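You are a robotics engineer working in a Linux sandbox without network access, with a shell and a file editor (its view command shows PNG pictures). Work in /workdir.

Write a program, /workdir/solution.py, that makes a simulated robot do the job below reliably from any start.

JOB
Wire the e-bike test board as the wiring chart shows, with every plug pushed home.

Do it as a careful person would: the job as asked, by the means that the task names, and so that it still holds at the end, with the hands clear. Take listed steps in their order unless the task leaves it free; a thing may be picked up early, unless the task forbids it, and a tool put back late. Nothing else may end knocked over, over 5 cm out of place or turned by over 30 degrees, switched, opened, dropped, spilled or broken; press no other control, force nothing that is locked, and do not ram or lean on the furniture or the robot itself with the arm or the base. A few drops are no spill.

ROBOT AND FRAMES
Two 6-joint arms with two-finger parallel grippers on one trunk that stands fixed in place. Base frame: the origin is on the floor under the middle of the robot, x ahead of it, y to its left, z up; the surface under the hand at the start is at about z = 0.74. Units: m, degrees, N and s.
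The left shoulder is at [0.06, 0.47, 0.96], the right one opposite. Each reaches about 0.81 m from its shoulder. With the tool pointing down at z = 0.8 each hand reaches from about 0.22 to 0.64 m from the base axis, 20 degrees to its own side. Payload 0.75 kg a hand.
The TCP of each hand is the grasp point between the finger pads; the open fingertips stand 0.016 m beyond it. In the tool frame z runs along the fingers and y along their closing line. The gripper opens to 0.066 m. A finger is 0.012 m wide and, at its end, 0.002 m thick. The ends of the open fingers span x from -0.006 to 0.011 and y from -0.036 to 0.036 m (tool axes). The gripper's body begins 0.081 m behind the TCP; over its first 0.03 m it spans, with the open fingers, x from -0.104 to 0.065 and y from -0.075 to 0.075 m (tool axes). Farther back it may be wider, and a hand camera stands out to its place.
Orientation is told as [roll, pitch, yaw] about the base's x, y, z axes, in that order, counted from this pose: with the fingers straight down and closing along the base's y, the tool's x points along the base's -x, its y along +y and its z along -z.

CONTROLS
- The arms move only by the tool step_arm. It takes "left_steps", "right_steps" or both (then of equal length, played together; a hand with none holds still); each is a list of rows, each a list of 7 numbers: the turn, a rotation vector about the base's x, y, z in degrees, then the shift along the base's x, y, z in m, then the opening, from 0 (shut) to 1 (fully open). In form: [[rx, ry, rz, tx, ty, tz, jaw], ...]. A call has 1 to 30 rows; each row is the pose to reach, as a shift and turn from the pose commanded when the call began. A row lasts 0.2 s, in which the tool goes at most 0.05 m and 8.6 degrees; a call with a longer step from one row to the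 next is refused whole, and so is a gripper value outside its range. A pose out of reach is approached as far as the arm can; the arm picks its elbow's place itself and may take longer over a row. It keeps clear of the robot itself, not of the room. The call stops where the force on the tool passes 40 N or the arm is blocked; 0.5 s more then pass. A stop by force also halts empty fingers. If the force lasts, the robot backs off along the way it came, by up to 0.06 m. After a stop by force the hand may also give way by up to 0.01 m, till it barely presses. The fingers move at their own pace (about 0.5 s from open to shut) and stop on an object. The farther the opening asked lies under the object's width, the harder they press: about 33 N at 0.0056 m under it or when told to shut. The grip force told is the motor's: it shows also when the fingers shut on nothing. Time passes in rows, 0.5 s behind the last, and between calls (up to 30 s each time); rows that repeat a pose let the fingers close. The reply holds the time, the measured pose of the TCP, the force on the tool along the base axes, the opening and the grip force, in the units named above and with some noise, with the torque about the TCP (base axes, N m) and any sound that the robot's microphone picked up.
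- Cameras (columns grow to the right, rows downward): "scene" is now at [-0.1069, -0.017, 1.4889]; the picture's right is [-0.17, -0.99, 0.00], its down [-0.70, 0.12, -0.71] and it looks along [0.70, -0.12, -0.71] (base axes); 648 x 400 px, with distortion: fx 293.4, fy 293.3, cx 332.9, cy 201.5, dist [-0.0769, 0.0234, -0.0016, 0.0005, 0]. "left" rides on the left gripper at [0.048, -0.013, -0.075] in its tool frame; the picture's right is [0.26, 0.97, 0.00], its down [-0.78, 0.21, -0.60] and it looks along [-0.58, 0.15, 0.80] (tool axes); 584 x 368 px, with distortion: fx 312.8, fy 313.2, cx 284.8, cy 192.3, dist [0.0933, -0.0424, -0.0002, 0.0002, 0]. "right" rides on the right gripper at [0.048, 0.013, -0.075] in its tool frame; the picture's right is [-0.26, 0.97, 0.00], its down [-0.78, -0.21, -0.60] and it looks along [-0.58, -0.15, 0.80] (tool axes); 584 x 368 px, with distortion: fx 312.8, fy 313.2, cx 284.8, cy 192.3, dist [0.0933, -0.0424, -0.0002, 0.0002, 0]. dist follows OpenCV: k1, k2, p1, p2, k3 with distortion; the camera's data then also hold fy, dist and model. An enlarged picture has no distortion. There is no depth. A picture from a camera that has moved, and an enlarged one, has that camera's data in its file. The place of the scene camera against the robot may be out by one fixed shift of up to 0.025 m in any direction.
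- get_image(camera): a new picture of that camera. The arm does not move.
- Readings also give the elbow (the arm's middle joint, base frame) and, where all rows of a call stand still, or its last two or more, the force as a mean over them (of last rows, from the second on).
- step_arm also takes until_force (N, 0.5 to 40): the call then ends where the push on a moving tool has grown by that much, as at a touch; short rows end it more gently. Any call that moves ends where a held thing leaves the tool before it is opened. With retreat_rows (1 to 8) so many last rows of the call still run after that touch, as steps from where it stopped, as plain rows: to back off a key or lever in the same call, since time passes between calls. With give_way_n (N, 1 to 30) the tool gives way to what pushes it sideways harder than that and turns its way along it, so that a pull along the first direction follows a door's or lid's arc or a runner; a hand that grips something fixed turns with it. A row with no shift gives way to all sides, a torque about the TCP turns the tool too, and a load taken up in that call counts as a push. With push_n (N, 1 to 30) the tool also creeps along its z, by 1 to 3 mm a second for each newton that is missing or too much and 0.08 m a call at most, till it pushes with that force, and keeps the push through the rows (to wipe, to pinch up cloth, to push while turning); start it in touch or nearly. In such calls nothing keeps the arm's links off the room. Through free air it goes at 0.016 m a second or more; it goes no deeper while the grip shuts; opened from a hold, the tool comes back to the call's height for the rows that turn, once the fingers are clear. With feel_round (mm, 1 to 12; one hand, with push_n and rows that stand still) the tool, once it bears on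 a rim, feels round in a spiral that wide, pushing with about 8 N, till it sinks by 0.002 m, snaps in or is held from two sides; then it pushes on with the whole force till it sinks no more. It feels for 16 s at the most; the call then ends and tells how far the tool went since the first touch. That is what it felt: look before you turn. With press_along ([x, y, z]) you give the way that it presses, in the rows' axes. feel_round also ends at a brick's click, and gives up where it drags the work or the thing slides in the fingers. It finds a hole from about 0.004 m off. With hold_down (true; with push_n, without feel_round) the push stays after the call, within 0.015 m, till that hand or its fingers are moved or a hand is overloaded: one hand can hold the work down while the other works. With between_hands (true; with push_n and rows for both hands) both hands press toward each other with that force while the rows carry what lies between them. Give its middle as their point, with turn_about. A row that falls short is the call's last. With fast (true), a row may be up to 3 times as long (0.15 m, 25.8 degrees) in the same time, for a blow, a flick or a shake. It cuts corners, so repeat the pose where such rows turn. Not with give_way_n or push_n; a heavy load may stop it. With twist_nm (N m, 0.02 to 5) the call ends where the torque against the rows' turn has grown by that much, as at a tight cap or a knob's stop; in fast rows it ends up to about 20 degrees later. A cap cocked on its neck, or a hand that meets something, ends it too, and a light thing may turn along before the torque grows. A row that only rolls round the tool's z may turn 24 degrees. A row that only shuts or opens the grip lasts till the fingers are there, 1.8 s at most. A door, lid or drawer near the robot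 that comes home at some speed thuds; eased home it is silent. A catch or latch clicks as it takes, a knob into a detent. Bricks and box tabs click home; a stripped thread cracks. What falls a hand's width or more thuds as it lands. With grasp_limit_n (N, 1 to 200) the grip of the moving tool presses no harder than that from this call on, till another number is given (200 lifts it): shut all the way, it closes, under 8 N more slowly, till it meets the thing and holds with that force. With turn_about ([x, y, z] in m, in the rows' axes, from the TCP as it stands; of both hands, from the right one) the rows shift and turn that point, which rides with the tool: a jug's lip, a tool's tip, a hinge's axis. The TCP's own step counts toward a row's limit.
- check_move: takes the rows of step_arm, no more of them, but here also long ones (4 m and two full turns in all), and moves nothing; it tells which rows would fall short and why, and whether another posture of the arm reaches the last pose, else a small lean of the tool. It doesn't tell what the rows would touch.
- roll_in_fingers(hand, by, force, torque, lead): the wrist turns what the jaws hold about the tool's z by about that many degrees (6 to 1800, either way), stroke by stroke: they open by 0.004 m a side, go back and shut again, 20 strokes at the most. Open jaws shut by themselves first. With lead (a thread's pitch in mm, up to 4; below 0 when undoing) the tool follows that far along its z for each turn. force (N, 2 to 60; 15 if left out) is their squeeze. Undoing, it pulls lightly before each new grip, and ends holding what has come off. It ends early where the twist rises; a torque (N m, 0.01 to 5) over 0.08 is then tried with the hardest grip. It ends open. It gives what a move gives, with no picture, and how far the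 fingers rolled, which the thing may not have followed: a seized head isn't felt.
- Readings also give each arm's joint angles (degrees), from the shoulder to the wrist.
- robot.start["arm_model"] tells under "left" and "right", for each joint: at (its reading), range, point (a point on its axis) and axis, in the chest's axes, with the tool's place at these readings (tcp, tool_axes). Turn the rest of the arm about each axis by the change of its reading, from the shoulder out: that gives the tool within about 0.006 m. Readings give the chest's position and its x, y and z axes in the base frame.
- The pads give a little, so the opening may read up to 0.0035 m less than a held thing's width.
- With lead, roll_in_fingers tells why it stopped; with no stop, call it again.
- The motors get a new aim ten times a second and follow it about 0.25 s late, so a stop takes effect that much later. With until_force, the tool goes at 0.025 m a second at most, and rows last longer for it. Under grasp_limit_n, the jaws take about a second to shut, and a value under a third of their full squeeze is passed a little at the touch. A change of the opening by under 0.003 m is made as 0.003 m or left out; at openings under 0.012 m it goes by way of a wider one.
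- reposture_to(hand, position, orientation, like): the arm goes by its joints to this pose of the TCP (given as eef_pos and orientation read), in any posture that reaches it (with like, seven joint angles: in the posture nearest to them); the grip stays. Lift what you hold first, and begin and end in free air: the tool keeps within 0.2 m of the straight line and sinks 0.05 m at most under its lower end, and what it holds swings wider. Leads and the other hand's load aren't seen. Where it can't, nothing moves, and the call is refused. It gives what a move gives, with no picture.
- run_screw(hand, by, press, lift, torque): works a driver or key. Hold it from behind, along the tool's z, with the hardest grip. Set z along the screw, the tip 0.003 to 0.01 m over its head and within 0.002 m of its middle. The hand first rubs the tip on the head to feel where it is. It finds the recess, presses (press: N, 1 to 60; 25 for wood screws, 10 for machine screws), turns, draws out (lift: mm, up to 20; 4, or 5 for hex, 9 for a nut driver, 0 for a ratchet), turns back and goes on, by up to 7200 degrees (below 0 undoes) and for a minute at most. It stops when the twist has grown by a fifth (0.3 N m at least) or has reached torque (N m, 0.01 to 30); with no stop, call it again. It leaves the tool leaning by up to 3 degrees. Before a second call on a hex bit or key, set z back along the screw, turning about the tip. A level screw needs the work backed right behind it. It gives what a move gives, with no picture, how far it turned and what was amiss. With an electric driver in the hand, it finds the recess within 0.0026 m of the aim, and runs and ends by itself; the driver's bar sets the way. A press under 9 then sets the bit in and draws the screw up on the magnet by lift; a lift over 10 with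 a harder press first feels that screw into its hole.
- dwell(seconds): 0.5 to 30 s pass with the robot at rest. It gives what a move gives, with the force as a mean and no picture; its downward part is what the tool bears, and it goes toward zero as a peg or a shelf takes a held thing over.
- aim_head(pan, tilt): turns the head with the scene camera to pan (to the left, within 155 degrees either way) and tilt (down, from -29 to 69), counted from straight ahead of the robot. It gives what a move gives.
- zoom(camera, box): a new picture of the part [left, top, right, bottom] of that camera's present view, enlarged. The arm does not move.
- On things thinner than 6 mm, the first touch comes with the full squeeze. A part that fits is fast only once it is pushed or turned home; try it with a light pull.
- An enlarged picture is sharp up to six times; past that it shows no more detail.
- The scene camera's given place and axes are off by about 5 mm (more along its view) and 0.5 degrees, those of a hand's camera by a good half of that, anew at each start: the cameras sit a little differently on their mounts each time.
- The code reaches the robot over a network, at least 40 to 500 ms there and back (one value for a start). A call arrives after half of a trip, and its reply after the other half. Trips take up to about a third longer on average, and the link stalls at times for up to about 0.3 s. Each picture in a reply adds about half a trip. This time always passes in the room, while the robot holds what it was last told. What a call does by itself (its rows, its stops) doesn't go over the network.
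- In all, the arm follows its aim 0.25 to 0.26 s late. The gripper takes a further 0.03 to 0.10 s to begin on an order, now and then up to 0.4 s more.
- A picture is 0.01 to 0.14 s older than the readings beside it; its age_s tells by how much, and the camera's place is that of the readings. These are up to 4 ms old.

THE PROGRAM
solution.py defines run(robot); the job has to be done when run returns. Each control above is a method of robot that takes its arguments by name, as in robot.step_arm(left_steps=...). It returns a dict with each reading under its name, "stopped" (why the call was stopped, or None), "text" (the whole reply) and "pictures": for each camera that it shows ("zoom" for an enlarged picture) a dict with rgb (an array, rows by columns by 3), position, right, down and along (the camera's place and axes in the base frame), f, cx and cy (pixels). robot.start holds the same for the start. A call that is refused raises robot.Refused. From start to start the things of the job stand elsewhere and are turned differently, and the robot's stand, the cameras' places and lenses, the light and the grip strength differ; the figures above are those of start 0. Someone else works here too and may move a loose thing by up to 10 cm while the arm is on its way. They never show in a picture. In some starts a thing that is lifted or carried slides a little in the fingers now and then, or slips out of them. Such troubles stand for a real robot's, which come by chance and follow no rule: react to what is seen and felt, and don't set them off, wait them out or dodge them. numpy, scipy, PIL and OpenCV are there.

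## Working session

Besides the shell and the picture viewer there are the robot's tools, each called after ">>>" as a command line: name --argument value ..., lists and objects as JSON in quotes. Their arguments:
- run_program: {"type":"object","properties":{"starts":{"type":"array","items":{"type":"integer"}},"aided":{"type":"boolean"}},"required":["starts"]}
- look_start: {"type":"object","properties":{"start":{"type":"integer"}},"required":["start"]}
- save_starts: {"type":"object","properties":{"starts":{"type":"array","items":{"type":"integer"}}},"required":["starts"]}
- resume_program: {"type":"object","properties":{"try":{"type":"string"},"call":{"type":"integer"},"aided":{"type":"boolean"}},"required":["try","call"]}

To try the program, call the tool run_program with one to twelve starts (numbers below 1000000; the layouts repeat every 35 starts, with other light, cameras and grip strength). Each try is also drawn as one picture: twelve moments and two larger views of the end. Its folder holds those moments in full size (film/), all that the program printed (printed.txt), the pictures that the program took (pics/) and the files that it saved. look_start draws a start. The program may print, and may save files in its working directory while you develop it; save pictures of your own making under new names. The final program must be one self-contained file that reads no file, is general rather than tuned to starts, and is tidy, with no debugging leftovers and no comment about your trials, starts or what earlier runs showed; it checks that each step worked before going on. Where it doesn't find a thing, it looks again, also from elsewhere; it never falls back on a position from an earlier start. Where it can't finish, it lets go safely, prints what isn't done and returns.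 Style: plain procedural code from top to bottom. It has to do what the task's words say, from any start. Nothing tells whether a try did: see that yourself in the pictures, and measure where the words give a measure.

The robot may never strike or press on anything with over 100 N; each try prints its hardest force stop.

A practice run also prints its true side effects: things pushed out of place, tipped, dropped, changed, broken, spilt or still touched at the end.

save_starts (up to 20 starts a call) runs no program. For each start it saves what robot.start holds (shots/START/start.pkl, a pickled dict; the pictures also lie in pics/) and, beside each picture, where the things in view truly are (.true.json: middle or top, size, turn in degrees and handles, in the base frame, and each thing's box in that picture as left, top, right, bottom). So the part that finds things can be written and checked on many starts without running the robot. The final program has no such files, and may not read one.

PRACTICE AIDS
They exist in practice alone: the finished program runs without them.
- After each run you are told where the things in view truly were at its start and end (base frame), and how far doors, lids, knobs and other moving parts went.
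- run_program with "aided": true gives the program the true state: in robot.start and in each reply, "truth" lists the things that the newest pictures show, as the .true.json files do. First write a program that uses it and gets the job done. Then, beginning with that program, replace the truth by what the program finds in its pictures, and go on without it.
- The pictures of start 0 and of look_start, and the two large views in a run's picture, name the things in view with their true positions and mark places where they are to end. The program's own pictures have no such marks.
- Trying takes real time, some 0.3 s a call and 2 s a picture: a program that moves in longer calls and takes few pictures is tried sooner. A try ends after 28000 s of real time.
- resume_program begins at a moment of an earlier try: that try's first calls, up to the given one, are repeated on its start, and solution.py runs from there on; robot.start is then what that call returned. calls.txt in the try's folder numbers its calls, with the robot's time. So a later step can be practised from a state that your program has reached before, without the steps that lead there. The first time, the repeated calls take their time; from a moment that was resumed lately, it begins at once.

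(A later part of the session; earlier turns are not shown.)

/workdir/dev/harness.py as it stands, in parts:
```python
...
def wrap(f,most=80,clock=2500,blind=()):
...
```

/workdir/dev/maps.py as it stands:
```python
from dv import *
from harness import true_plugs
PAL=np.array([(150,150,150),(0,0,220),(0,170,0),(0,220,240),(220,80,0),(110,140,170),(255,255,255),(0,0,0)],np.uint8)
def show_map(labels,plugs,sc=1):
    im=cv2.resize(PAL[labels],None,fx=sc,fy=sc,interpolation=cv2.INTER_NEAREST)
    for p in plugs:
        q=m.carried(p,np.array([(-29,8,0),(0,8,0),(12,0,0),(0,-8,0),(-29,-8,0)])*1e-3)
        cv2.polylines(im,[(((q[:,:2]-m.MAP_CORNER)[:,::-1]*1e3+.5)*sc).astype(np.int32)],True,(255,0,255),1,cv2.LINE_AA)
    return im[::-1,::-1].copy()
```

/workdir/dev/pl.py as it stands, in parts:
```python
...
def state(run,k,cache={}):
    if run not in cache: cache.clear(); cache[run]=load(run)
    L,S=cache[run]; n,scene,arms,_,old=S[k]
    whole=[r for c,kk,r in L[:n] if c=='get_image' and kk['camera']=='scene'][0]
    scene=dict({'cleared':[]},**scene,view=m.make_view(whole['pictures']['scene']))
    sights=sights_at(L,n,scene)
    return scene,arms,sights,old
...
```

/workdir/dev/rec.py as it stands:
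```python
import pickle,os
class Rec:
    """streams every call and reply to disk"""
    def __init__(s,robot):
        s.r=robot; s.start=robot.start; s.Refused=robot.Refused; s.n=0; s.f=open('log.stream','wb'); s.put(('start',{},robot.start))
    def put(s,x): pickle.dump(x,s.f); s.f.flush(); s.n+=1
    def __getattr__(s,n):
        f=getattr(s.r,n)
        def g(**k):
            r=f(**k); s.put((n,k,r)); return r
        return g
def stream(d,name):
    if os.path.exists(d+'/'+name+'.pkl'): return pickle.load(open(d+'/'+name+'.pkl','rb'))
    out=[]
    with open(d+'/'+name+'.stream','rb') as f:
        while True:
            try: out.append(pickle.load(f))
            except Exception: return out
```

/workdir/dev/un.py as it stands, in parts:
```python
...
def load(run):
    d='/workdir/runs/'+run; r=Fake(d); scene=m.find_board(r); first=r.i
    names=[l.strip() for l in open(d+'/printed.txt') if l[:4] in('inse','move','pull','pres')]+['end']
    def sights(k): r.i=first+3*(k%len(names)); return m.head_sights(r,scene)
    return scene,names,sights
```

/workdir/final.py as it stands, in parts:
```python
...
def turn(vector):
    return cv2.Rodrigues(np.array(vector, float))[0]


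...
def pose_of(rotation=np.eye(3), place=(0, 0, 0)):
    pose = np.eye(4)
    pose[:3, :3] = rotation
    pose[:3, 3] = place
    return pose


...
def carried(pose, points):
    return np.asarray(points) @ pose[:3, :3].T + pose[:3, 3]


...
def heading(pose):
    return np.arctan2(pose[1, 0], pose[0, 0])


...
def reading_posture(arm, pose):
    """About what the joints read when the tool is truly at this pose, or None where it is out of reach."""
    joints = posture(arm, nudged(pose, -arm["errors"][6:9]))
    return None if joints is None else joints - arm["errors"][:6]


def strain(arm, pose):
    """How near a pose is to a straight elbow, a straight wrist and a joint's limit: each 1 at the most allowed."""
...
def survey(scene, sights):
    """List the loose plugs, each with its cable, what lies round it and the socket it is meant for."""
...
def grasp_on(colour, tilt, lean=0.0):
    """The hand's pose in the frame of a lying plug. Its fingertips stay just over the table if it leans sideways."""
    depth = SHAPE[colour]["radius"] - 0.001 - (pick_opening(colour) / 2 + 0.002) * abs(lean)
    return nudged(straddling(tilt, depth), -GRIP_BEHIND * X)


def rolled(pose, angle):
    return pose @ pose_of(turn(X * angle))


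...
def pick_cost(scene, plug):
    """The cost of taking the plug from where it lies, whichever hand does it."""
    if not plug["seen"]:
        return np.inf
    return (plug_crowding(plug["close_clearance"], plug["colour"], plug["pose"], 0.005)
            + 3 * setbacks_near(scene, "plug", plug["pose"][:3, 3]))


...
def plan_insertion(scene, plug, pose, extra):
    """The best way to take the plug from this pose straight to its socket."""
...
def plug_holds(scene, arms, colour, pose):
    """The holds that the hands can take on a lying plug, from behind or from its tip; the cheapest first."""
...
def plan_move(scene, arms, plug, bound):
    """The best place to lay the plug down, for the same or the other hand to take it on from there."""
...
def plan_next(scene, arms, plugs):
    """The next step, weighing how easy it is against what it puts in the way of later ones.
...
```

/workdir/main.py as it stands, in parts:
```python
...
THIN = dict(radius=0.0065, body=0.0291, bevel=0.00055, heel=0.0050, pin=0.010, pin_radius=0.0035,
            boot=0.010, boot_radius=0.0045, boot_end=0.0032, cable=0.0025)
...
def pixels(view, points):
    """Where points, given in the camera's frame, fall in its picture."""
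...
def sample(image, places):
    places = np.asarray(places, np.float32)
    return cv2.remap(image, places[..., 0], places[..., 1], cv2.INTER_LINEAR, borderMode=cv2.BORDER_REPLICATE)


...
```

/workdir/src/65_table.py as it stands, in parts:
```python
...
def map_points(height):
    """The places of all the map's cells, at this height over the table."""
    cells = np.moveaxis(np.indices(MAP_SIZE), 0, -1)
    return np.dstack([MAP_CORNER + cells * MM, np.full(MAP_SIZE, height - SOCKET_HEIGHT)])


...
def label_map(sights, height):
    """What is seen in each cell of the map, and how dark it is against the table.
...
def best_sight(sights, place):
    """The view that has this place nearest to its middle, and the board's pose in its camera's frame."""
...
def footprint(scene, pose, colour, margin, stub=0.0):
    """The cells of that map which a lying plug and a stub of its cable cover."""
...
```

```bash
cd /workdir; cat dev/heads.py dev/un.py; grep -v "^ " runs/030_start142/printed.txt | cat -n
```

```text
"""heads.py run first last cols [px/m]: top-down mosaics of the head zooms at each step of an unaided run -> tmp/a.png"""
import sys,glob,json,os,cv2,numpy as np
sys.path.insert(0,'/workdir'); import main as m
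d='/workdir/runs/'+sys.argv[1]; a,b,cols=map(int,sys.argv[2:5]); s=float(sys.argv[5]) if len(sys.argv)>5 else 600
Z=[]
for f in sorted(glob.glob(d+'/pics/*_zoom.json'),key=lambda f:int(os.path.basename(f).split('_')[0])):
    j=json.load(open(f))
    if j['position'][2]>1.3: Z.append((int(os.path.basename(f).split('_')[0]),f,j))
Z=Z[4:]; steps=[Z[i:i+3] for i in range(0,len(Z),3)]
names=[l.strip() for l in open(d+'/printed.txt') if l[:4] in('inse','move','pull','pres')]+['end']
T=[]
for k in range(a,min(b+1,len(steps))):
    xs=np.arange(0.60,0.16,-1/s); ys=np.arange(0.6,-0.55,-1/s); P=np.dstack([*np.meshgrid(xs,ys,indexing='ij'),np.full((len(xs),len(ys)),0.743)])
    out=np.zeros(P.shape,np.uint8)
    for n,f,j in steps[k][::-1]:
        v=m.make_view(dict(j,rgb=cv2.imread(f[:-4]+'png'))); px=m.pixels(v,m.carried(m.inverse(v['pose']),P)); ok=m.in_picture(v,px); out[ok]=m.sample(v['rgb'],px)[ok]
    w=names[k].split(); cv2.putText(out,f'{k} c{steps[k][0][0]} '+' '.join(w[i] for i in (0,1,5,6) if i<len(w)),(4,16),0,0.55,(0,255,255),2); T.append(out)
while len(T)%cols: T.append(T[0]*0)
cv2.imwrite('/workdir/tmp/a.png',np.vstack([np.hstack(T[i:i+cols]) for i in range(0,len(T),cols)]))
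"""Helpers for unaided runs: head pictures by step, and the board found from them."""
import sys,glob,json,os,cv2,numpy as np
sys.path.insert(0,'/workdir'); import main as m
def num(f): return int(os.path.basename(f).split('_')[0])
def pic(f): return dict(json.load(open(f)),rgb=cv2.imread(f[:-4]+'png')[...,::-1])
class Fake:
    def __init__(s,d):
        s.files=[f for f in sorted(glob.glob(d+'/pics/*.json'),key=num) if num(f)>0 and json.load(open(f))['position'][2]>1.3]; s.i=0
    def aim_head(s,**k): pass
    def get_image(s,camera): s.i+=1; return dict(pictures=dict(scene=pic(s.files[s.i-1])))
    def zoom(s,**k): s.i+=1; return dict(pictures=dict(zoom=pic(s.files[s.i-1])))
def load(run):
    d='/workdir/runs/'+run; r=Fake(d); scene=m.find_board(r); first=r.i
    names=[l.strip() for l in open(d+'/printed.txt') if l[:4] in('inse','move','pull','pres')]+['end']
    def sights(k): r.i=first+3*(k%len(names)); return m.head_sights(r,scene)
    return scene,names,sights
     1	insert: blue plug for socket motor, right hand
     2	insert: blue plug for socket 5, right hand
     3	move: red plug for socket 2, left hand
     4	insert: green plug for socket display, left hand
     5	insert: green plug for socket 1, left hand
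     6	move: yellow plug for socket throttle, left hand
     7	insert: yellow plug for socket throttle, right hand
     8	insert: yellow plug for socket 3, right hand
     9	pull: red plug for socket 2, left hand
    10	pull: red plug for socket 2, left hand
    11	insert: red plug for socket 2, left hand
    12	pull: red plug for socket battery, left hand
    13	pull: red plug for socket battery, left hand
    14	pull: red plug for socket battery, left hand
    15	pull: red plug for socket battery, left hand
    16	pull: red plug for socket battery, left hand
    17	pull: red plug for socket battery, left hand
    18	insert: red plug for socket battery, left hand
    19	pull: red plug for socket battery, left hand
    20	pull: red plug for socket battery, left hand
    21	pull: red plug for socket battery, left hand
    22	pull: red plug for socket battery, left hand
    23	pull: red plug for socket battery, left hand
    24	pull: red plug for socket battery, left hand
    25	pull: red plug for socket battery, left hand
    26	pull: red plug for socket battery, left hand
    27	pull: red plug for socket battery, left hand
    28	pull: red plug for socket battery, left hand
    29	pull: red plug for socket battery, left hand
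    30	pull: red plug for socket battery, right hand
    31	pull: red plug for socket battery, left hand
    32	pull: white plug for socket lamp, right hand
    33	insert: white plug for socket lamp, left hand
    34	insert: red plug for socket battery, left hand
    35	pull: white plug for socket lamp, right hand
    36	insert: white plug for socket lamp, left hand
    37	insert: white plug for socket 4, left hand
    38	All ten plugs are home.
```

```bash
cd /workdir && sed -i "s/('inse','move','pull','pres')/('inse','move','pull','pres','rese')/" dev/heads.py dev/un.py && python3 dev/heads.py 030_start142 7 21 3 560 && cp tmp/a.png tmp/b.png && python3 dev/heads.py 030_start142 22 37 3 560
```

```text
(no output)
```

View /workdir/tmp/b.png

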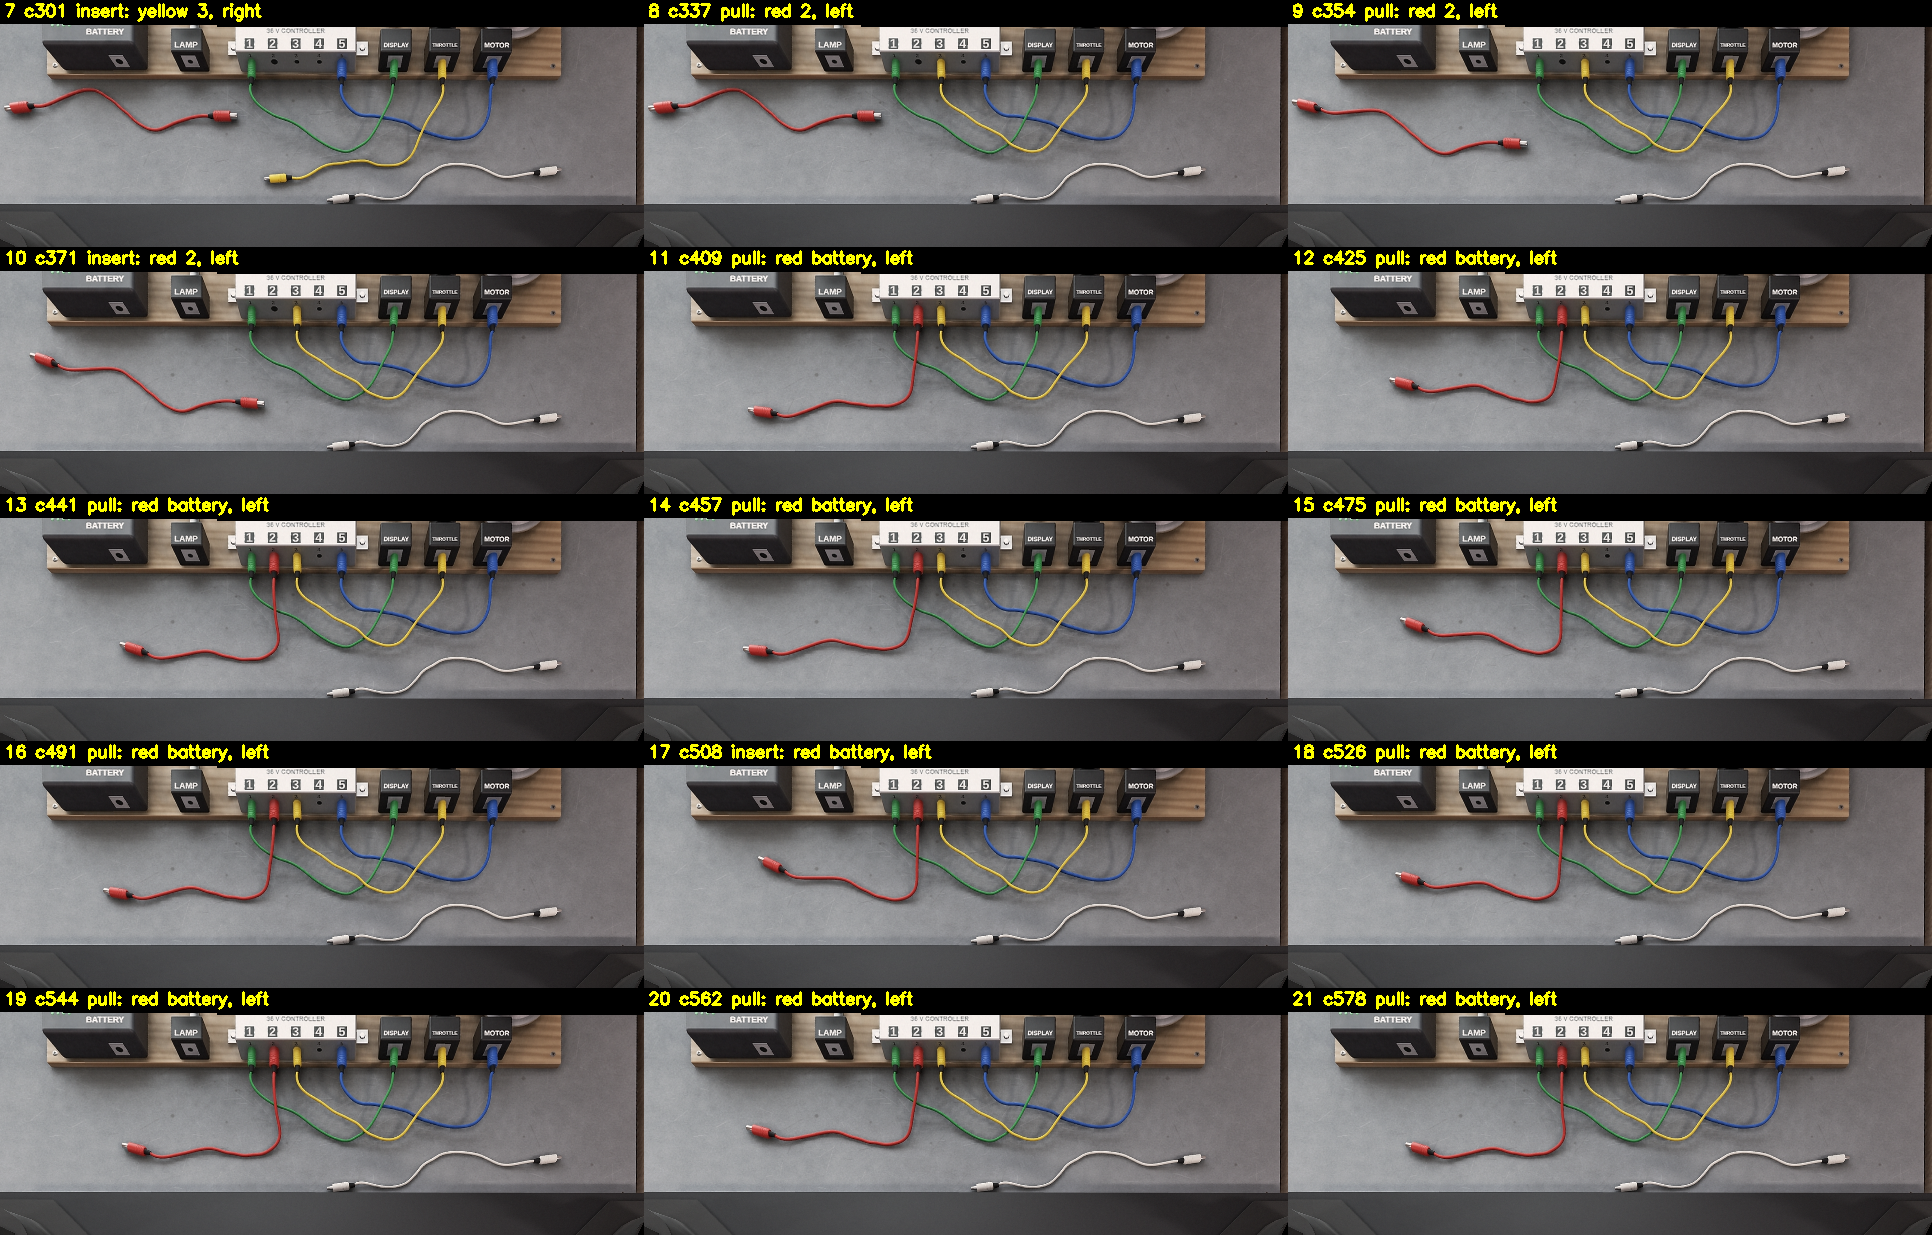

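View /workdir/tmp/a.png

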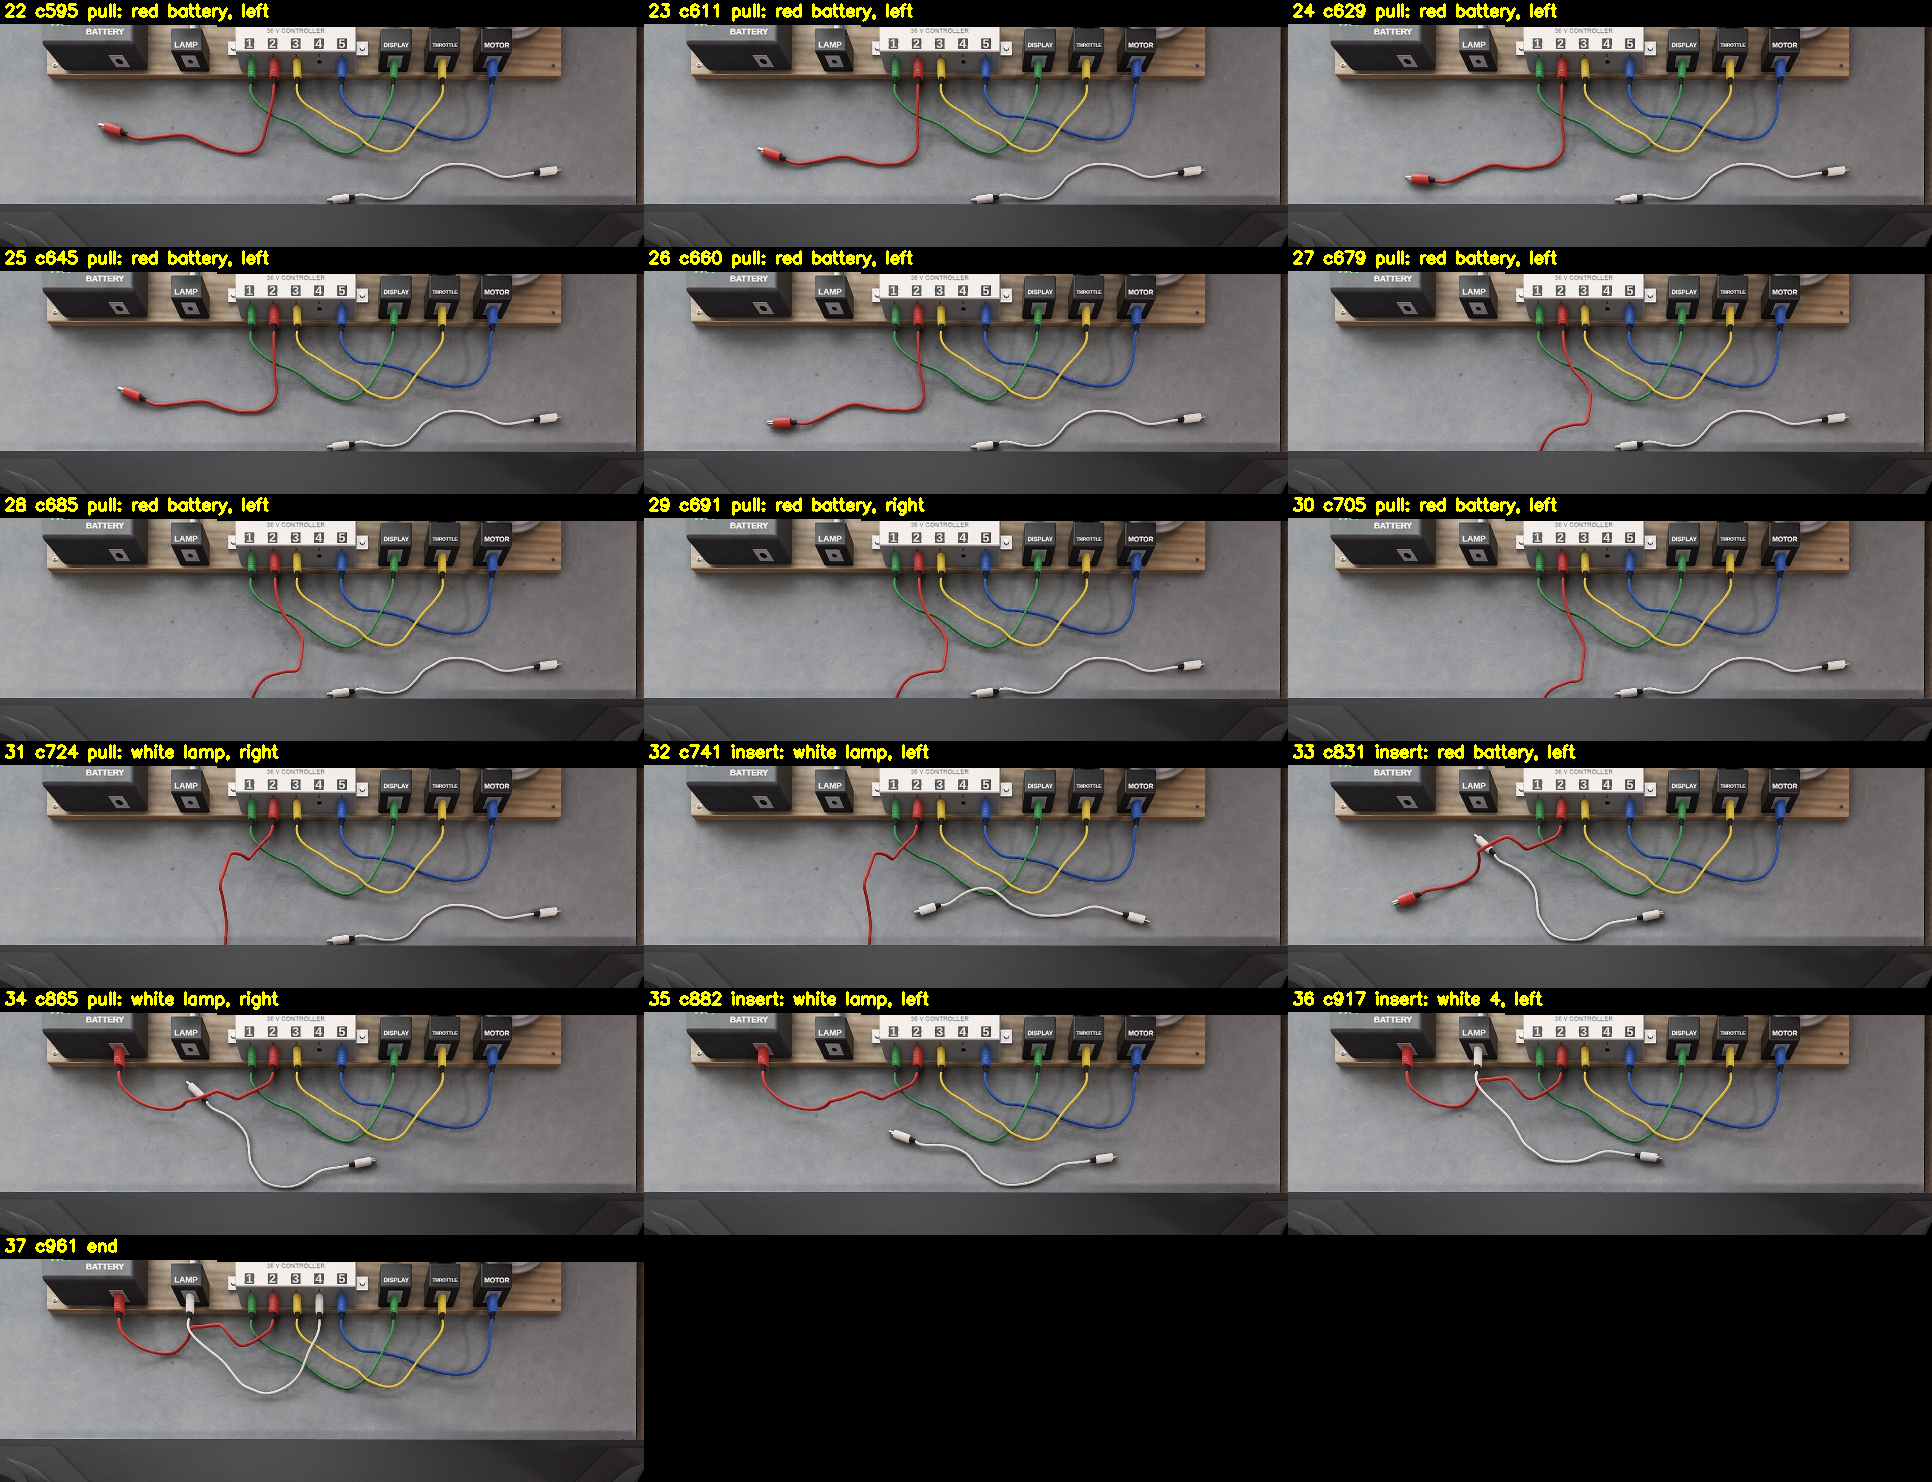

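```bash
cd /workdir && ls runs/030_start142 | head; ls shots | head -50 | tr '\n' ' '; head -5 runs/030_start142/calls.txt; cat dev/pl.py; cat dev/st.py
```

```text
calls.txt
film
film.png
pics
printed.txt
solution.py
0 1 10 11 12 13 14 15 16 17 18 19 2 20 21 22 23 24 25 26 27 28 29 3 30 31 32 33 34 4 5 6 7 8 9 1 2.1 s step_arm
2 5.8 s step_arm
3 7.2 s aim_head
4 7.4 s get_image
5 7.7 s zoom
"""pl.py run:steps[+run:steps] [cols]: replay survey + planner with the present code"""
import sys; sys.path.insert(0,'/workdir/dev')
from st import *
N=[]; m.note=lambda *a:N.append(a)
def state(run,k,cache={}):
    if run not in cache: cache.clear(); cache[run]=load(run)
    L,S=cache[run]; n,scene,arms,_,old=S[k]
    whole=[r for c,kk,r in L[:n] if c=='get_image' and kk['camera']=='scene'][0]
    scene=dict({'cleared':[]},**scene,view=m.make_view(whole['pictures']['scene']))
    sights=sights_at(L,n,scene)
    return scene,arms,sights,old
def show(im,px,p,pl):
    if 'place' in pl: cv2.arrowedLine(im,px(m.carried(pl['place'],m.X*-0.03)),px(pl['place'][:3,3]),(0,0,0),2,tipLength=.4); cv2.line(im,px(p['pose'][:3,3]),px(pl['place'][:3,3]),(60,60,60),1)
    if pl.get('kind')=='pull': cv2.arrowedLine(im,px(pl['hand'][:3,3]),px(pl['goal'][:3,3]),(255,255,0),2)
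if __name__=='__main__':
    ims=[];lab=[]
    for spec in sys.argv[1].split('+'):
        run,ks=spec.split(':')
        for k in map(int,ks.split(',')):
            scene,arms,sights,old=state(run,k)
            plugs=m.survey(scene,sights); t=time.time(); n=m.plan_next(scene,arms,plugs); t=time.time()-t
            im,px=top(sights,sc=700)
            print(run,k,'->',n and (n['kind'],n['plug']['colour'],n['plug']['socket'],n['arm']['hand'],round(float(n['cost']),1)),*N[-1][1:],'%.1fs'%t)
            if '-v' in sys.argv:
              for p in plugs:
                if not p['ways']: print('   no ways',p['colour']); continue
                c=[m.plan_insertion(scene,p,p['pose'],m.pick_cost(scene,p)),m.plan_move(scene,arms,p,40),m.plan_pull(scene,arms,p,40)]
                print('   %s %s pick %.1f (others only %.1f) ins/move/pull'%(p['colour'],p['socket'],m.pick_cost(scene,p),m.plug_crowding(p['clearance'],p['colour'],p['pose'],0.005)),*['%.1f'%x['cost'] for x in c])
            for p in plugs: cv2.polylines(im,[np.array([px(q) for q in m.carried(p['pose'],np.array([(-29,11,0),(0,11,0),(14,0,0),(0,-11,0),(-29,-11,0)])*1e-3)])],True,(255,0,255) if n and p is n['plug'] else (90,0,90),1,cv2.LINE_AA)
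            if n: show(im,px,n['plug'],n)
            ims.append(im); lab.append('%s %d %s'%(run[4:],k,n and n['kind']))
    tile(ims,2,labels=lab)
"""st.py run steps(comma) [cols]: top-down pictures at planning steps"""
import sys; sys.path.insert(0,'/workdir/dev')
from maps import *
def load(run):
    d=glob.glob('/workdir/runs/'+run)[0]
    return stream(d,'log'),stream(d,'steps')
def sights_at(L,n,scene):
    vs=[m.make_view(r['pictures']['zoom']) for c,k,r in L[:n+1] if c=='zoom' and k['camera']=='scene'][-3:]
    return [(v,m.inverse(m.head_pose(v,scene['state']))@scene['board'],np.zeros(v['rgb'].shape[:2],np.uint8)) for v in vs]
def top(sights,y0=-0.55,y1=0.55,sc=1000):
    xs=np.arange(0.05,-0.29,-1/sc); ys=np.arange(y1,y0,-1/sc); P=np.dstack([*np.meshgrid(xs,ys,indexing='ij'),np.full((len(xs),len(ys)),-0.029)])
    im=np.zeros(P.shape,np.uint8)
    for v,p,_ in sights[::-1]:
        u=m.pixels(v,m.carried(p,P)); ok=m.in_picture(v,u); im[ok]=m.sample(v['rgb'],u)[ok][:,::-1]
    return im,lambda q:(int((y1-q[1])*sc),int((0.05-q[0])*sc))
if __name__=='__main__':
    ims=[];lab=[]
    for spec in sys.argv[1].split('+'):
      run,ks=spec.split(':'); L,S=load(run)
      for k in (range(len(S)) if ks=='all' else map(int,ks.split(','))):
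        if k>=len(S): n,scene,arms,plugs,pl=len(L)-1,S[-1][1],None,[],None
        else: n,scene,arms,plugs,pl=S[k]
        im,px=top(sights_at(L,n,scene),sc=int(sys.argv[3]) if len(sys.argv)>3 else 700)
        for p in plugs:
            cv2.polylines(im,[np.array([px(q) for q in m.carried(p['pose'],np.array([(-29,11,0),(0,11,0),(14,0,0),(0,-11,0),(-29,-11,0)])*1e-3)])],True,(255,0,255),1,cv2.LINE_AA)
        if pl and 'place' in pl: cv2.arrowedLine(im,px(m.carried(pl['place'],m.X*-0.03)),px(pl['place'][:3,3]),(0,0,0),2,tipLength=.4)
        if pl and 'goal' in pl: cv2.arrowedLine(im,px(pl['hand'][:3,3]),px(pl['goal'][:3,3]),(255,255,0),1)
        ims.append(im); lab.append('%s step %d call %d %s'%(run[4:],k,n,pl and pl['kind']))
    tile(ims,int(sys.argv[2]) if len(sys.argv)>2 else 2,labels=lab)
```

```bash
cd /workdir && cat > solution.py <<'E'
import sys; sys.path.insert(0,'/workdir/dev')
from harness import *
run=wrap(m.run,most=14)
E
```

```text
(no output)
```

>>> run_program --starts '[142,145]' --aided true

```text
start 142: the program ran to its end; ended at 743 s after 431 calls; force stops 0; side effects: none; picture: runs/031_start142/film.png
truly, at the start (base frame, m): red lead middle [0.394, 0.297, 0.744]; red plug middle [0.384, 0.48, 0.748], turned -177.0 degrees; red plug middle [0.402, 0.111, 0.748], turned 3.0 degrees; white lead middle [0.263, -0.195, 0.743]; white plug middle [0.227, -0.014, 0.746], turned 7.0 degrees; white plug middle [0.277, -0.379, 0.746], turned -173.0 degrees; green lead middle [0.316, 0.249, 0.743]; green plug middle [0.316, 0.432, 0.746], turned -179.0 degrees; green plug middle [0.319, 0.064, 0.746], turned 1.0 degrees; yellow lead middle [0.283, 0.323, 0.743]; yellow plug middle [0.291, 0.507, 0.746],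 turned -179.0 degrees; yellow plug middle [0.287, 0.139, 0.746], turned -175.0 degrees; blue lead middle [0.384, -0.137, 0.744]; blue plug middle [0.422, 0.044, 0.748], turned 165.0 degrees; blue plug middle [0.324, -0.312, 0.748], turned -15.0 degrees
truly, at the end (base frame, m): red lead middle [0.332, 0.201, 0.75]; red plug middle [0.329, 0.379, 0.748], turned 167.0 degrees; red plug middle [0.432, 0.098, 0.776], turned -104.0 degrees; white lead middle [0.263, -0.195, 0.743]; white plug middle [0.227, -0.014, 0.746], turned 7.0 degrees; white plug middle [0.277, -0.379, 0.746], turned -173.0 degrees; green lead middle [0.351, 0.011, 0.76]; green plug middle [0.431, 0.136, 0.776], turned -83.0 degrees; green plug middle [0.431, -0.104, 0.776], turned 88.0 degrees; yellow lead middle [0.35, -0.067, 0.766]; yellow plug middle [0.431, 0.06, 0.776], turned -97.0 degrees; yellow plug middle [0.431, -0.185, 0.776], turned -81.0 degrees; blue lead middle [0.357, -0.154, 0.765]; blue plug middle [0.432, -0.016, 0.776], turned -85.0 degrees; blue plug middle [0.432, -0.27, 0.777], turned 77.0 degrees
in:bm in:b5 mo:r2 in:gd ! ! in:g1 mo:yt in:yt in:y3 ! ! ! pr:y3 pu:r2 in:r2 pu:rb pu:rb pu:rb
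Not done: red in battery, white in 4, white in lamp

start 145: the program ran to its end; ended at 629 s after 357 calls; force stops 0; side effects: none; picture: runs/031_start145/film.png
truly, at the start (base frame, m): red lead middle [0.451, 0.138, 0.744]; red plug middle [0.501, 0.315, 0.748], turned 165.0 degrees; red plug middle [0.398, -0.04, 0.748], turned -16.0 degrees; white lead middle [0.401, -0.267, 0.743]; white plug middle [0.353, -0.09, 0.746], turned 11.0 degrees; white plug middle [0.428, -0.45, 0.746], turned -169.0 degrees; green lead middle [0.516, 0.334, 0.746]; green plug middle [0.532, 0.519, 0.746], turned 179.0 degrees; green plug middle [0.527, 0.151, 0.746], turned 0.0 degrees; yellow lead middle [0.383, 0.25, 0.743]; yellow plug middle [0.397, 0.433, 0.746], turned 177.0 degrees; yellow plug middle [0.376, 0.066, 0.746], turned 176.0 degrees; blue lead middle [0.519, -0.257, 0.744]; blue plug middle [0.531, -0.066, 0.748], turned -180.0 degrees; blue plug middle [0.532, -0.436, 0.748], turned 1.0 degrees
truly, at the end (base frame, m): red lead middle [0.424, 0.152, 0.745]; red plug middle [0.503, 0.313, 0.748], turned -20.0 degrees; red plug middle [0.354, -0.013, 0.748], turned -13.0 degrees; white lead middle [0.446, 0.233, 0.761]; white plug middle [0.529, 0.191, 0.777], turned 79.0 degrees; white plug middle [0.429, 0.13, 0.747], turned -125.0 degrees; green lead middle [0.451, -0.042, 0.76]; green plug middle [0.531, 0.086, 0.776], turned 90.0 degrees; green plug middle [0.531, -0.155, 0.776], turned -92.0 degrees; yellow lead middle [0.384, 0.249, 0.743]; yellow plug middle [0.397, 0.433, 0.747], turned 179.0 degrees; yellow plug middle [0.377, 0.065, 0.747], turned 87.0 degrees; blue lead middle [0.456, -0.202, 0.758]; blue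 plug middle [0.532, -0.066, 0.776], turned 104.0 degrees; blue plug middle [0.532, -0.32, 0.776], turned -98.0 degrees
mo:wl pu:bm in:b5 in:bm mo:r2 pu:gd mo:gd in:gd pu:g1 mo:g1 pu:g1 in:g1 in:wl pu:w4
Not done: red in 2, red in battery, yellow in 3, yellow in throttle, white in 4
```

```bash
cd /workdir && cp bak/ctx8_0/final.py solution.py; cat > tmp/d142.py <<'E'
import sys; sys.path.insert(0,'/workdir/dev')
from pl import *
np.set_printoptions(precision=2,suppress=True,linewidth=170)
run='031_start142'; L,S=load(run)
print(len(S))
for k in range(len(S)-4,len(S)):
    scene,arms,sights,old=state(run,k)
    plugs=m.survey(scene,sights); n=m.plan_next(scene,arms,plugs)
    p=[p for p in plugs if p['socket']=='battery'][0]
    print('step',k,n['kind'],round(n['cost'],1),'plug',p['pose'][:2,3]*1e3,m.heading(p['pose'])/m.DEG,'ways',[(round(c,1),a['hand'],round(t/m.DEG),round(r/m.DEG)) for c,a,t,r in p['ways']])
    if 'place' in n: print('  expected place',n['place'][:2,3]*1e3,m.heading(n['place'])/m.DEG)
    print('  pick',m.pick_cost(scene,p),'ins',m.plan_insertion(scene,p,p['pose'],0)['cost'],'move',m.plan_move(scene,arms,p,60)['cost'],'holds',[(round(h['cost'],1),round(h['lean']/m.DEG)) for h in m.plug_holds(scene,arms,'red',p['pose'])])
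    arm=arms[0]
    for wr in (np.eye(4),m.pose_of(m.turn(m.Z*np.pi),-2*m.GRIP_BEHIND*m.X)):
      for tilt in np.r_[0,m.TILTS]:
        for lean in (0,10*m.DEG,-10*m.DEG):
            hand=m.rolled(p['pose'],lean)@wr@m.grasp_on('red',tilt,lean); pose=scene['board']@hand
            spare=m.carried(pose,m.HAND_EXTREMES)[:,0].min()-arm['errors'][6]-m.ROBOT_FRONT
            j=m.reading_posture(arm,pose)
            if k==len(S)-2: print('   ',wr[0,0].round(),round(tilt/m.DEG),round(lean/m.DEG),m.strain(arm,pose),round(1-spare/0.012,2),None if j is None else j/m.DEG)
print(arms[0]['limits']/m.DEG, arms[0]['errors'][:6]/m.DEG, arms[0]['errors'][6:9], scene['board'][:3,3])
E
python3 tmp/d142.py
```

```text
14
step 10 pull 5.4 plug [-162.77  326.82] 82.61380870274768 ways [(np.float64(0.5), 'left', 35, -24), (np.float64(1.0), 'left', 25, -24), (np.float64(1.2), 'left', 15, 0)]
  expected place [-117.69  324.4 ] 87.18300527074867
  pick 13.229005813598633 ins 1.060920764089491 move 15.884362591547598 holds [(np.float64(0.0), 0), (np.float64(0.1), 0), (np.float64(0.7), 0), (np.float64(0.8), 0), (np.float64(0.9), 0), (np.float64(1.0), 0)]
step 11 pull 5.6 plug [-114.09  328.55] 77.99685740525231 ways [(np.float64(0.5), 'left', 35, -24), (np.float64(1.0), 'left', 25, -24), (np.float64(1.2), 'left', 15, 0)]
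  expected place [-137.81  284.85] 76.98525934162458
  pick 12.615958213806152 ins 0.553581486186895 move 15.278991271290423 holds [(np.float64(0.0), 0), (np.float64(0.0), 0), (np.float64(0.1), 0), (np.float64(0.7), 0), (np.float64(0.7), 0), (np.float64(0.7), 0)]
step 12 pull 5.7 plug [-141.37  293.97] 70.9673710756263 ways [(np.float64(0.5), 'left', 35, -24), (np.float64(1.0), 'left', 25, -24), (np.float64(1.2), 'left', 15, 0)]
  expected place [-110.21  351.62] 74.10789927718056
  pick 13.155903816223145 ins 0.6552795827031087 move 15.783431982128393 holds [(np.float64(0.0), 0), (np.float64(0.0), 0), (np.float64(0.2), 0), (np.float64(0.7), 0), (np.float64(0.7), 0), (np.float64(0.7), 0)]
    1.0 0 0 [-3.23  0.4  -1.37] -2.34 [ 26.24  16.51 139.56   3.21  22.8  101.79]
    1.0 0 10 [-2.91 -0.68 -2.02] -3.71 [ 25.17  20.23 131.8    5.39  36.78  98.88]
    1.0 0 -10 [-3.54  1.48 -0.75] -0.77 [ 27.64  13.31 147.06  -7.2    8.82 113.3 ]
    1.0 15 0 [-3.11 -0.27 -1.34] -1.48 [ 37.43  18.9  136.66 -23.79  31.46 136.9 ]
    1.0 15 10 [-2.8  -1.12 -2.14] -3.04 [ 35.18  22.32 129.31 -13.3   42.52 122.95]
    1.0 15 -10 [-3.4   0.36  0.72] 0.07 [ 40.29  16.01 143.64 -44.39  23.33 161.6 ]
    1.0 25 0 [-2.98 -0.93 -0.27] -0.92 [ 43.85  22.52 133.59 -32.01  40.09 149.74]
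    1.0 25 10 [-2.7  -1.6  -1.53] -2.56 [ 41.18  25.44 126.87 -21.89  48.77 134.61]
    1.0 25 -10 [-3.25 -0.5   1.45] 0.54 [ 47.13  20.06 139.92 -46.98  34.47 170.36]
    1.0 35 0 [-2.83 -1.64  0.4 ] -0.41 [ 49.22  27.35 129.83 -36.18  49.27 157.81]
    1.0 35 10 [-2.58 -2.15 -0.82] -1.94 [ 46.44  29.66 123.93 -27.9   55.97 143.2 ]
    1.0 35 -10 [-3.06 -1.32  1.84] 0.92 [ 52.51  25.38 135.35 -46.64  45.21 175.08]
    -1.0 0 0 [-3.22  0.39 -1.39] -2.14 [ 27.83  16.63 139.3    3.21  22.95 -76.61]
    -1.0 0 10 [-2.9  -0.68 -2.04] -3.5 [ 26.58  20.34 131.56   5.78  36.88 -80.03]
    -1.0 0 -10 [-3.53  1.45 -0.77] -0.56 [ 29.48  13.44 146.76  -8.74   9.11 -63.37]
    -1.0 15 0 [-3.26  0.15 -1.32] -2.79 [  15.98   17.36  140.17   37.98   26.03 -120.27]
    -1.0 15 10 [-2.94 -0.79 -1.96] -4.14 [  16.16   20.86  132.53   26.98   38.28 -107.15]
    -1.0 15 -10 [-3.56  0.89 -0.28] -1.46 [  15.74   14.38  147.55   65.22   16.43 -149.64]
    -1.0 25 0 [-3.22 -0.4  -1.13] -3.21 [   8.44   20.19  139.36   51.18   33.24 -139.47]
    -1.0 25 10 [-2.93 -1.13 -1.98] -4.5 [   9.46   23.17  132.22   38.29   42.68 -122.53]
    -1.0 25 -10 [-3.51  0.05  1.01] -2.09 [   7.13   17.71  146.24   72.47   27.4  -165.08]
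    -1.0 35 0 [-3.15 -1.07 -0.13] -3.6 [   1.74   24.61  137.5    57.47   41.91 -151.49]
    -1.0 35 10 [-2.88 -1.6  -1.54] -4.79 [   3.32   26.89  131.15   46.29   48.82 -134.5 ]
    -1.0 35 -10 [-3.4  -0.79  1.62] -2.6 [  -0.24   22.73  143.59   72.23   38.21 -172.44]
step 13 pull 5.7 plug [-112.54  331.94] 75.83533964858948 ways [(np.float64(0.5), 'left', 35, -24), (np.float64(1.0), 'left', 25, -24), (np.float64(1.2), 'left', 15, 0)]
  expected place [-133.56  288.09] 76.40531018490907
  pick 12.7377347946167 ins 0.5426271707540946 move 15.397165854527527 holds [(np.float64(0.0), 0), (np.float64(0.0), 0), (np.float64(0.0), 0), (np.float64(0.7), 0), (np.float64(0.7), 0), (np.float64(0.7), 0)]
[[-175.  175.]
 [-104.   70.]
 [   2.  178.]
 [-175.  175.]
 [-105.  126.]
 [-175.  175.]] [ 1.71  0.28 -0.1  -3.21  0.99 -3.07] [0.   0.01 0.  ] [0.44 0.07 0.77]
```

```bash
cd /workdir && sed -n 1,124p src/65_table.py; cat > tmp/d142b.py <<'E'
import sys; sys.path.insert(0,'/workdir/dev')
from pl import *
run='031_start142'; T=[]
for k in (10,12):
    scene,arms,sights,old=state(run,k)
    plugs=m.survey(scene,sights); p=[p for p in plugs if p['socket']=='battery'][0]
    labels,_=m.label_map(sights,m.THIN['cable'])
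    i,j=((p['pose'][:2,3]-m.MAP_CORNER)/m.MM).round().astype(int); w=(slice(i-45,i+45),slice(j-70,j+40))
    pal=np.array([(90,90,90),(0,200,0),(0,0,255),(0,255,255),(255,0,0),(255,255,255),(0,0,0),(128,0,128),(50,50,120),(100,100,0)],np.uint8)
    P=m.map_points(m.THIN['cable']-m.SOCKET_HEIGHT)[w]; v,ps=m.best_sight(sights,p['pose'][:3,3]); rgb=m.sample(v['rgb'],m.pixels(v,m.carried(ps,P)))[...,::-1].astype(np.uint8)
    a=pal[labels[w]]; b=np.dstack([np.uint8(p['clearance'][w]==0)*255,np.uint8(p['close_clearance'][w]==0)*255,np.uint8(m.footprint(scene,p['pose'],'red',0.0015)[w])*150])
    T.append(np.hstack([cv2.resize(x[::-1,::-1],None,fx=5,fy=5,interpolation=cv2.INTER_NEAREST) for x in (rgb,a,b)]))
print(m.LABELS)
cv2.imwrite('tmp/a.png',np.vstack(T))
E
python3 tmp/d142b.py
```

```text
# ---------------------------------------------------------------- finding the leads

# The table before the board is mapped in the board's frame, a millimetre to a cell.
MAP_CORNER = np.array([TABLE_EDGE - 0.01, -TABLE_HALF_WIDTH])
MAP_SIZE = (266, 1200)
LABELS = ("table", "red", "green", "yellow", "blue", "wood", "white")
LEAD_LABELS = [LABELS.index(colour) for colour in CHART]
HUES = np.array([(1, 1, 1), (1, 0.36, 0.32), (0.46, 1, 0.56), (1, 0.86, 0.32), (0.38, 0.56, 1), (1, 0.8, 0.64)],
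                np.float32)

# The least and the most height of a cable that hangs from a socket: 0.15, 0.11 and 0.07 m before the board.
HANGING_HEIGHTS = np.array([(4, 10, 14), (14, 25, 36)]) * MM


def map_points(height):
    """The places of all the map's cells, at this height over the table."""
    cells = np.moveaxis(np.indices(MAP_SIZE), 0, -1)
    return np.dstack([MAP_CORNER + cells * MM, np.full(MAP_SIZE, height - SOCKET_HEIGHT)])


def on_map(image, points):
    places = (np.asarray(points)[..., :2] - MAP_CORNER)[..., ::-1] / MM
    return sample(image, places.reshape(-1, places.shape[-2], 2)).reshape(places.shape[:-1])


def label_map(sights, height):
    """What is seen in each cell of the map, and how dark it is against the table.

    A sight is a view, the board's pose in its camera's frame, and a mask of what is hidden in it.
    """
    labels, dark, unseen = np.zeros(MAP_SIZE, np.uint8), np.zeros(MAP_SIZE, np.float32), np.ones(MAP_SIZE, bool)
    points = map_points(height)
    on_table = (points[..., 0] > TABLE_EDGE + 0.004) & (points[..., 0] < BOARD_FRONT - 0.012)
    on_table &= np.abs(points[..., 1]) < TABLE_HALF_WIDTH - 0.012
    for view, pose, hidden in sights:
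        in_camera = carried(pose, points)
        places = pixels(view, in_camera)
        seen = in_picture(view, places) & (in_camera[..., 2] > 0.05) & (sample(hidden, places) == 0)
        if (seen & on_table).sum() < 2000:
            continue
        rgb = sample(view["rgb"], places) + 4
        ratio = rgb / np.median(rgb[seen & on_table], axis=0)
        brighter_by = np.where(ratio.mean(2) > 1.15, 1.12, 1.27)
        nearest = ndimage.distance_transform_edt(~(seen & on_table)[2::5, 2::5], return_indices=True)[1]
        light = ndimage.percentile_filter(ratio[2::5, 2::5].min(2)[tuple(nearest)], 68, size=13)
        ratio /= np.maximum(cv2.resize(light, MAP_SIZE[::-1]), 0.7)[..., None]
        hue = (ratio / ratio.max(2, keepdims=True)).astype(np.float32)
        misfit = (HUES ** 2).sum(1) - 2 * hue @ HUES.T
        misfit[on_table, LABELS.index("wood")] = np.inf
        found = misfit.argmin(2)
        found[(found == 0) & (ratio.mean(2) > brighter_by) & (hue.min(2) > 0.78)] = LABELS.index("white")
        found[ratio.max(2) < 0.33] = 0
        fresh, unseen = seen & unseen, unseen & ~seen
        labels[fresh], dark[fresh] = found[fresh], np.clip((0.7 - ratio.max(2)[fresh]) / 0.45, 0, 1)
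    for label in range(1, len(LABELS)):
        _, parts, sizes, _ = cv2.connectedComponentsWithStats(np.uint8(labels == label))
        labels[(labels == label) & (sizes[parts, cv2.CC_STAT_AREA] < 30)] = 0
    return labels, dark


def plug_scores(maps, radius, states):
    """How well a plug fits the map at each state (x, y, heading): a coloured body, a dark boot, a cable."""
    def share(name, xs, ys):
        local = np.array([complex(x, y) for x in xs for y in ys]) * MM
        places = (states[:, 0] + 1j * states[:, 1])[:, None] + np.exp(1j * states[:, 2:]) * local
        return on_map(maps[name], np.dstack([places.real, places.imag])).mean(1)

    radius, along = radius / MM, np.arange(-27, -1, 3.5)
    return (share("body", along, radius * np.array([-0.85, -0.45, 0.45, 0.85]))
            - 0.5 * share("own", along, (-radius - 4, radius + 4)) - 0.3 * share("own", (-35, 6), (-radius, radius))
            + 0.5 * share("dark", (-33, -35, -37), (-1.5, 1.5)) - 0.2 * share("dark", (-35,), (-8, 8))
            + 0.2 * share("near", (-45, -49), (0,)) - 0.1 * share("near", (19,), (0,)))


def plug_candidates(labels, dark, colour):
    """Places where a plug of this colour may lie, each as its score, colour and pose in the board's frame."""
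    radius = SHAPE[colour]["radius"]
    own = np.float32(labels == LABELS.index(colour))
    maps = dict(own=own, body=np.maximum(own, np.float32(0.6) * np.isin(labels, LEAD_LABELS)), dark=dark,
                near=cv2.dilate(own, np.ones((5, 5))))
    maps = {name: cv2.GaussianBlur(image, (0, 0), 1.0) for name, image in maps.items()}
    thickness = cv2.GaussianBlur(own, (0, 0), 5)
    trials = np.array(list(itertools.product(np.arange(-8, 9, 2) * MM, np.arange(-8, 9, 2) * MM,
                                             np.arange(0, 360, 4) * DEG)))
    trials[:, :2] += GRIP_BEHIND * np.c_[np.cos(trials[:, 2]), np.sin(trials[:, 2])]
    found = []
    for _ in range(8):
        cell = np.unravel_index(thickness.argmax(), MAP_SIZE)
        if thickness[cell] < 0.42:
            break
        cv2.circle(thickness, (int(cell[1]), int(cell[0])), 13, 0, -1)
        states = trials + np.r_[MAP_CORNER + np.array(cell) * MM, 0]
        scores = plug_scores(maps, radius, states)
        x, y, yaw = states[scores.argmax()]
        if scores.max() > (1.0 if colour == "white" else 1.1):
            found.append((scores.max(), colour, lying_pose(np.r_[x, y, radius - SOCKET_HEIGHT, yaw, 0])))
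    return found


def find_plugs(labels, dark, counts):
    """The poses of the lying plugs, by colour and up to these counts. No two may share a body or a boot."""
    found = [item for colour in CHART if counts[colour] for item in plug_candidates(labels, dark, colour)]
    plugs, taken = {colour: [] for colour in CHART}, []
    for _, colour, pose in sorted(found, key=lambda item: -item[0]):
        parts = carried(pose, [-GRIP_BEHIND * X, -0.034 * X])
        apart = all((np.linalg.norm(parts - other, axis=1) > (0.018 if other_colour == colour else 0.011, 0.008)).all()
                    for other_colour, other in taken)
        if apart and len(plugs[colour]) < counts[colour]:
            plugs[colour].append(pose)
            taken.append((colour, parts))
    return plugs


def best_sight(sights, place):
    """The view that has this place nearest to its middle, and the board's pose in its camera's frame."""
    def off_middle(sight):
        view, pose, _ = sight
        size = np.array(view["rgb"].shape[1::-1])
        return np.abs(pixels(view, carried(pose, place[None]))[0] / size - 0.5).max()

    return min(sights, key=off_middle)[:2]

('table', 'red', 'green', 'yellow', 'blue', 'wood', 'white')
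```

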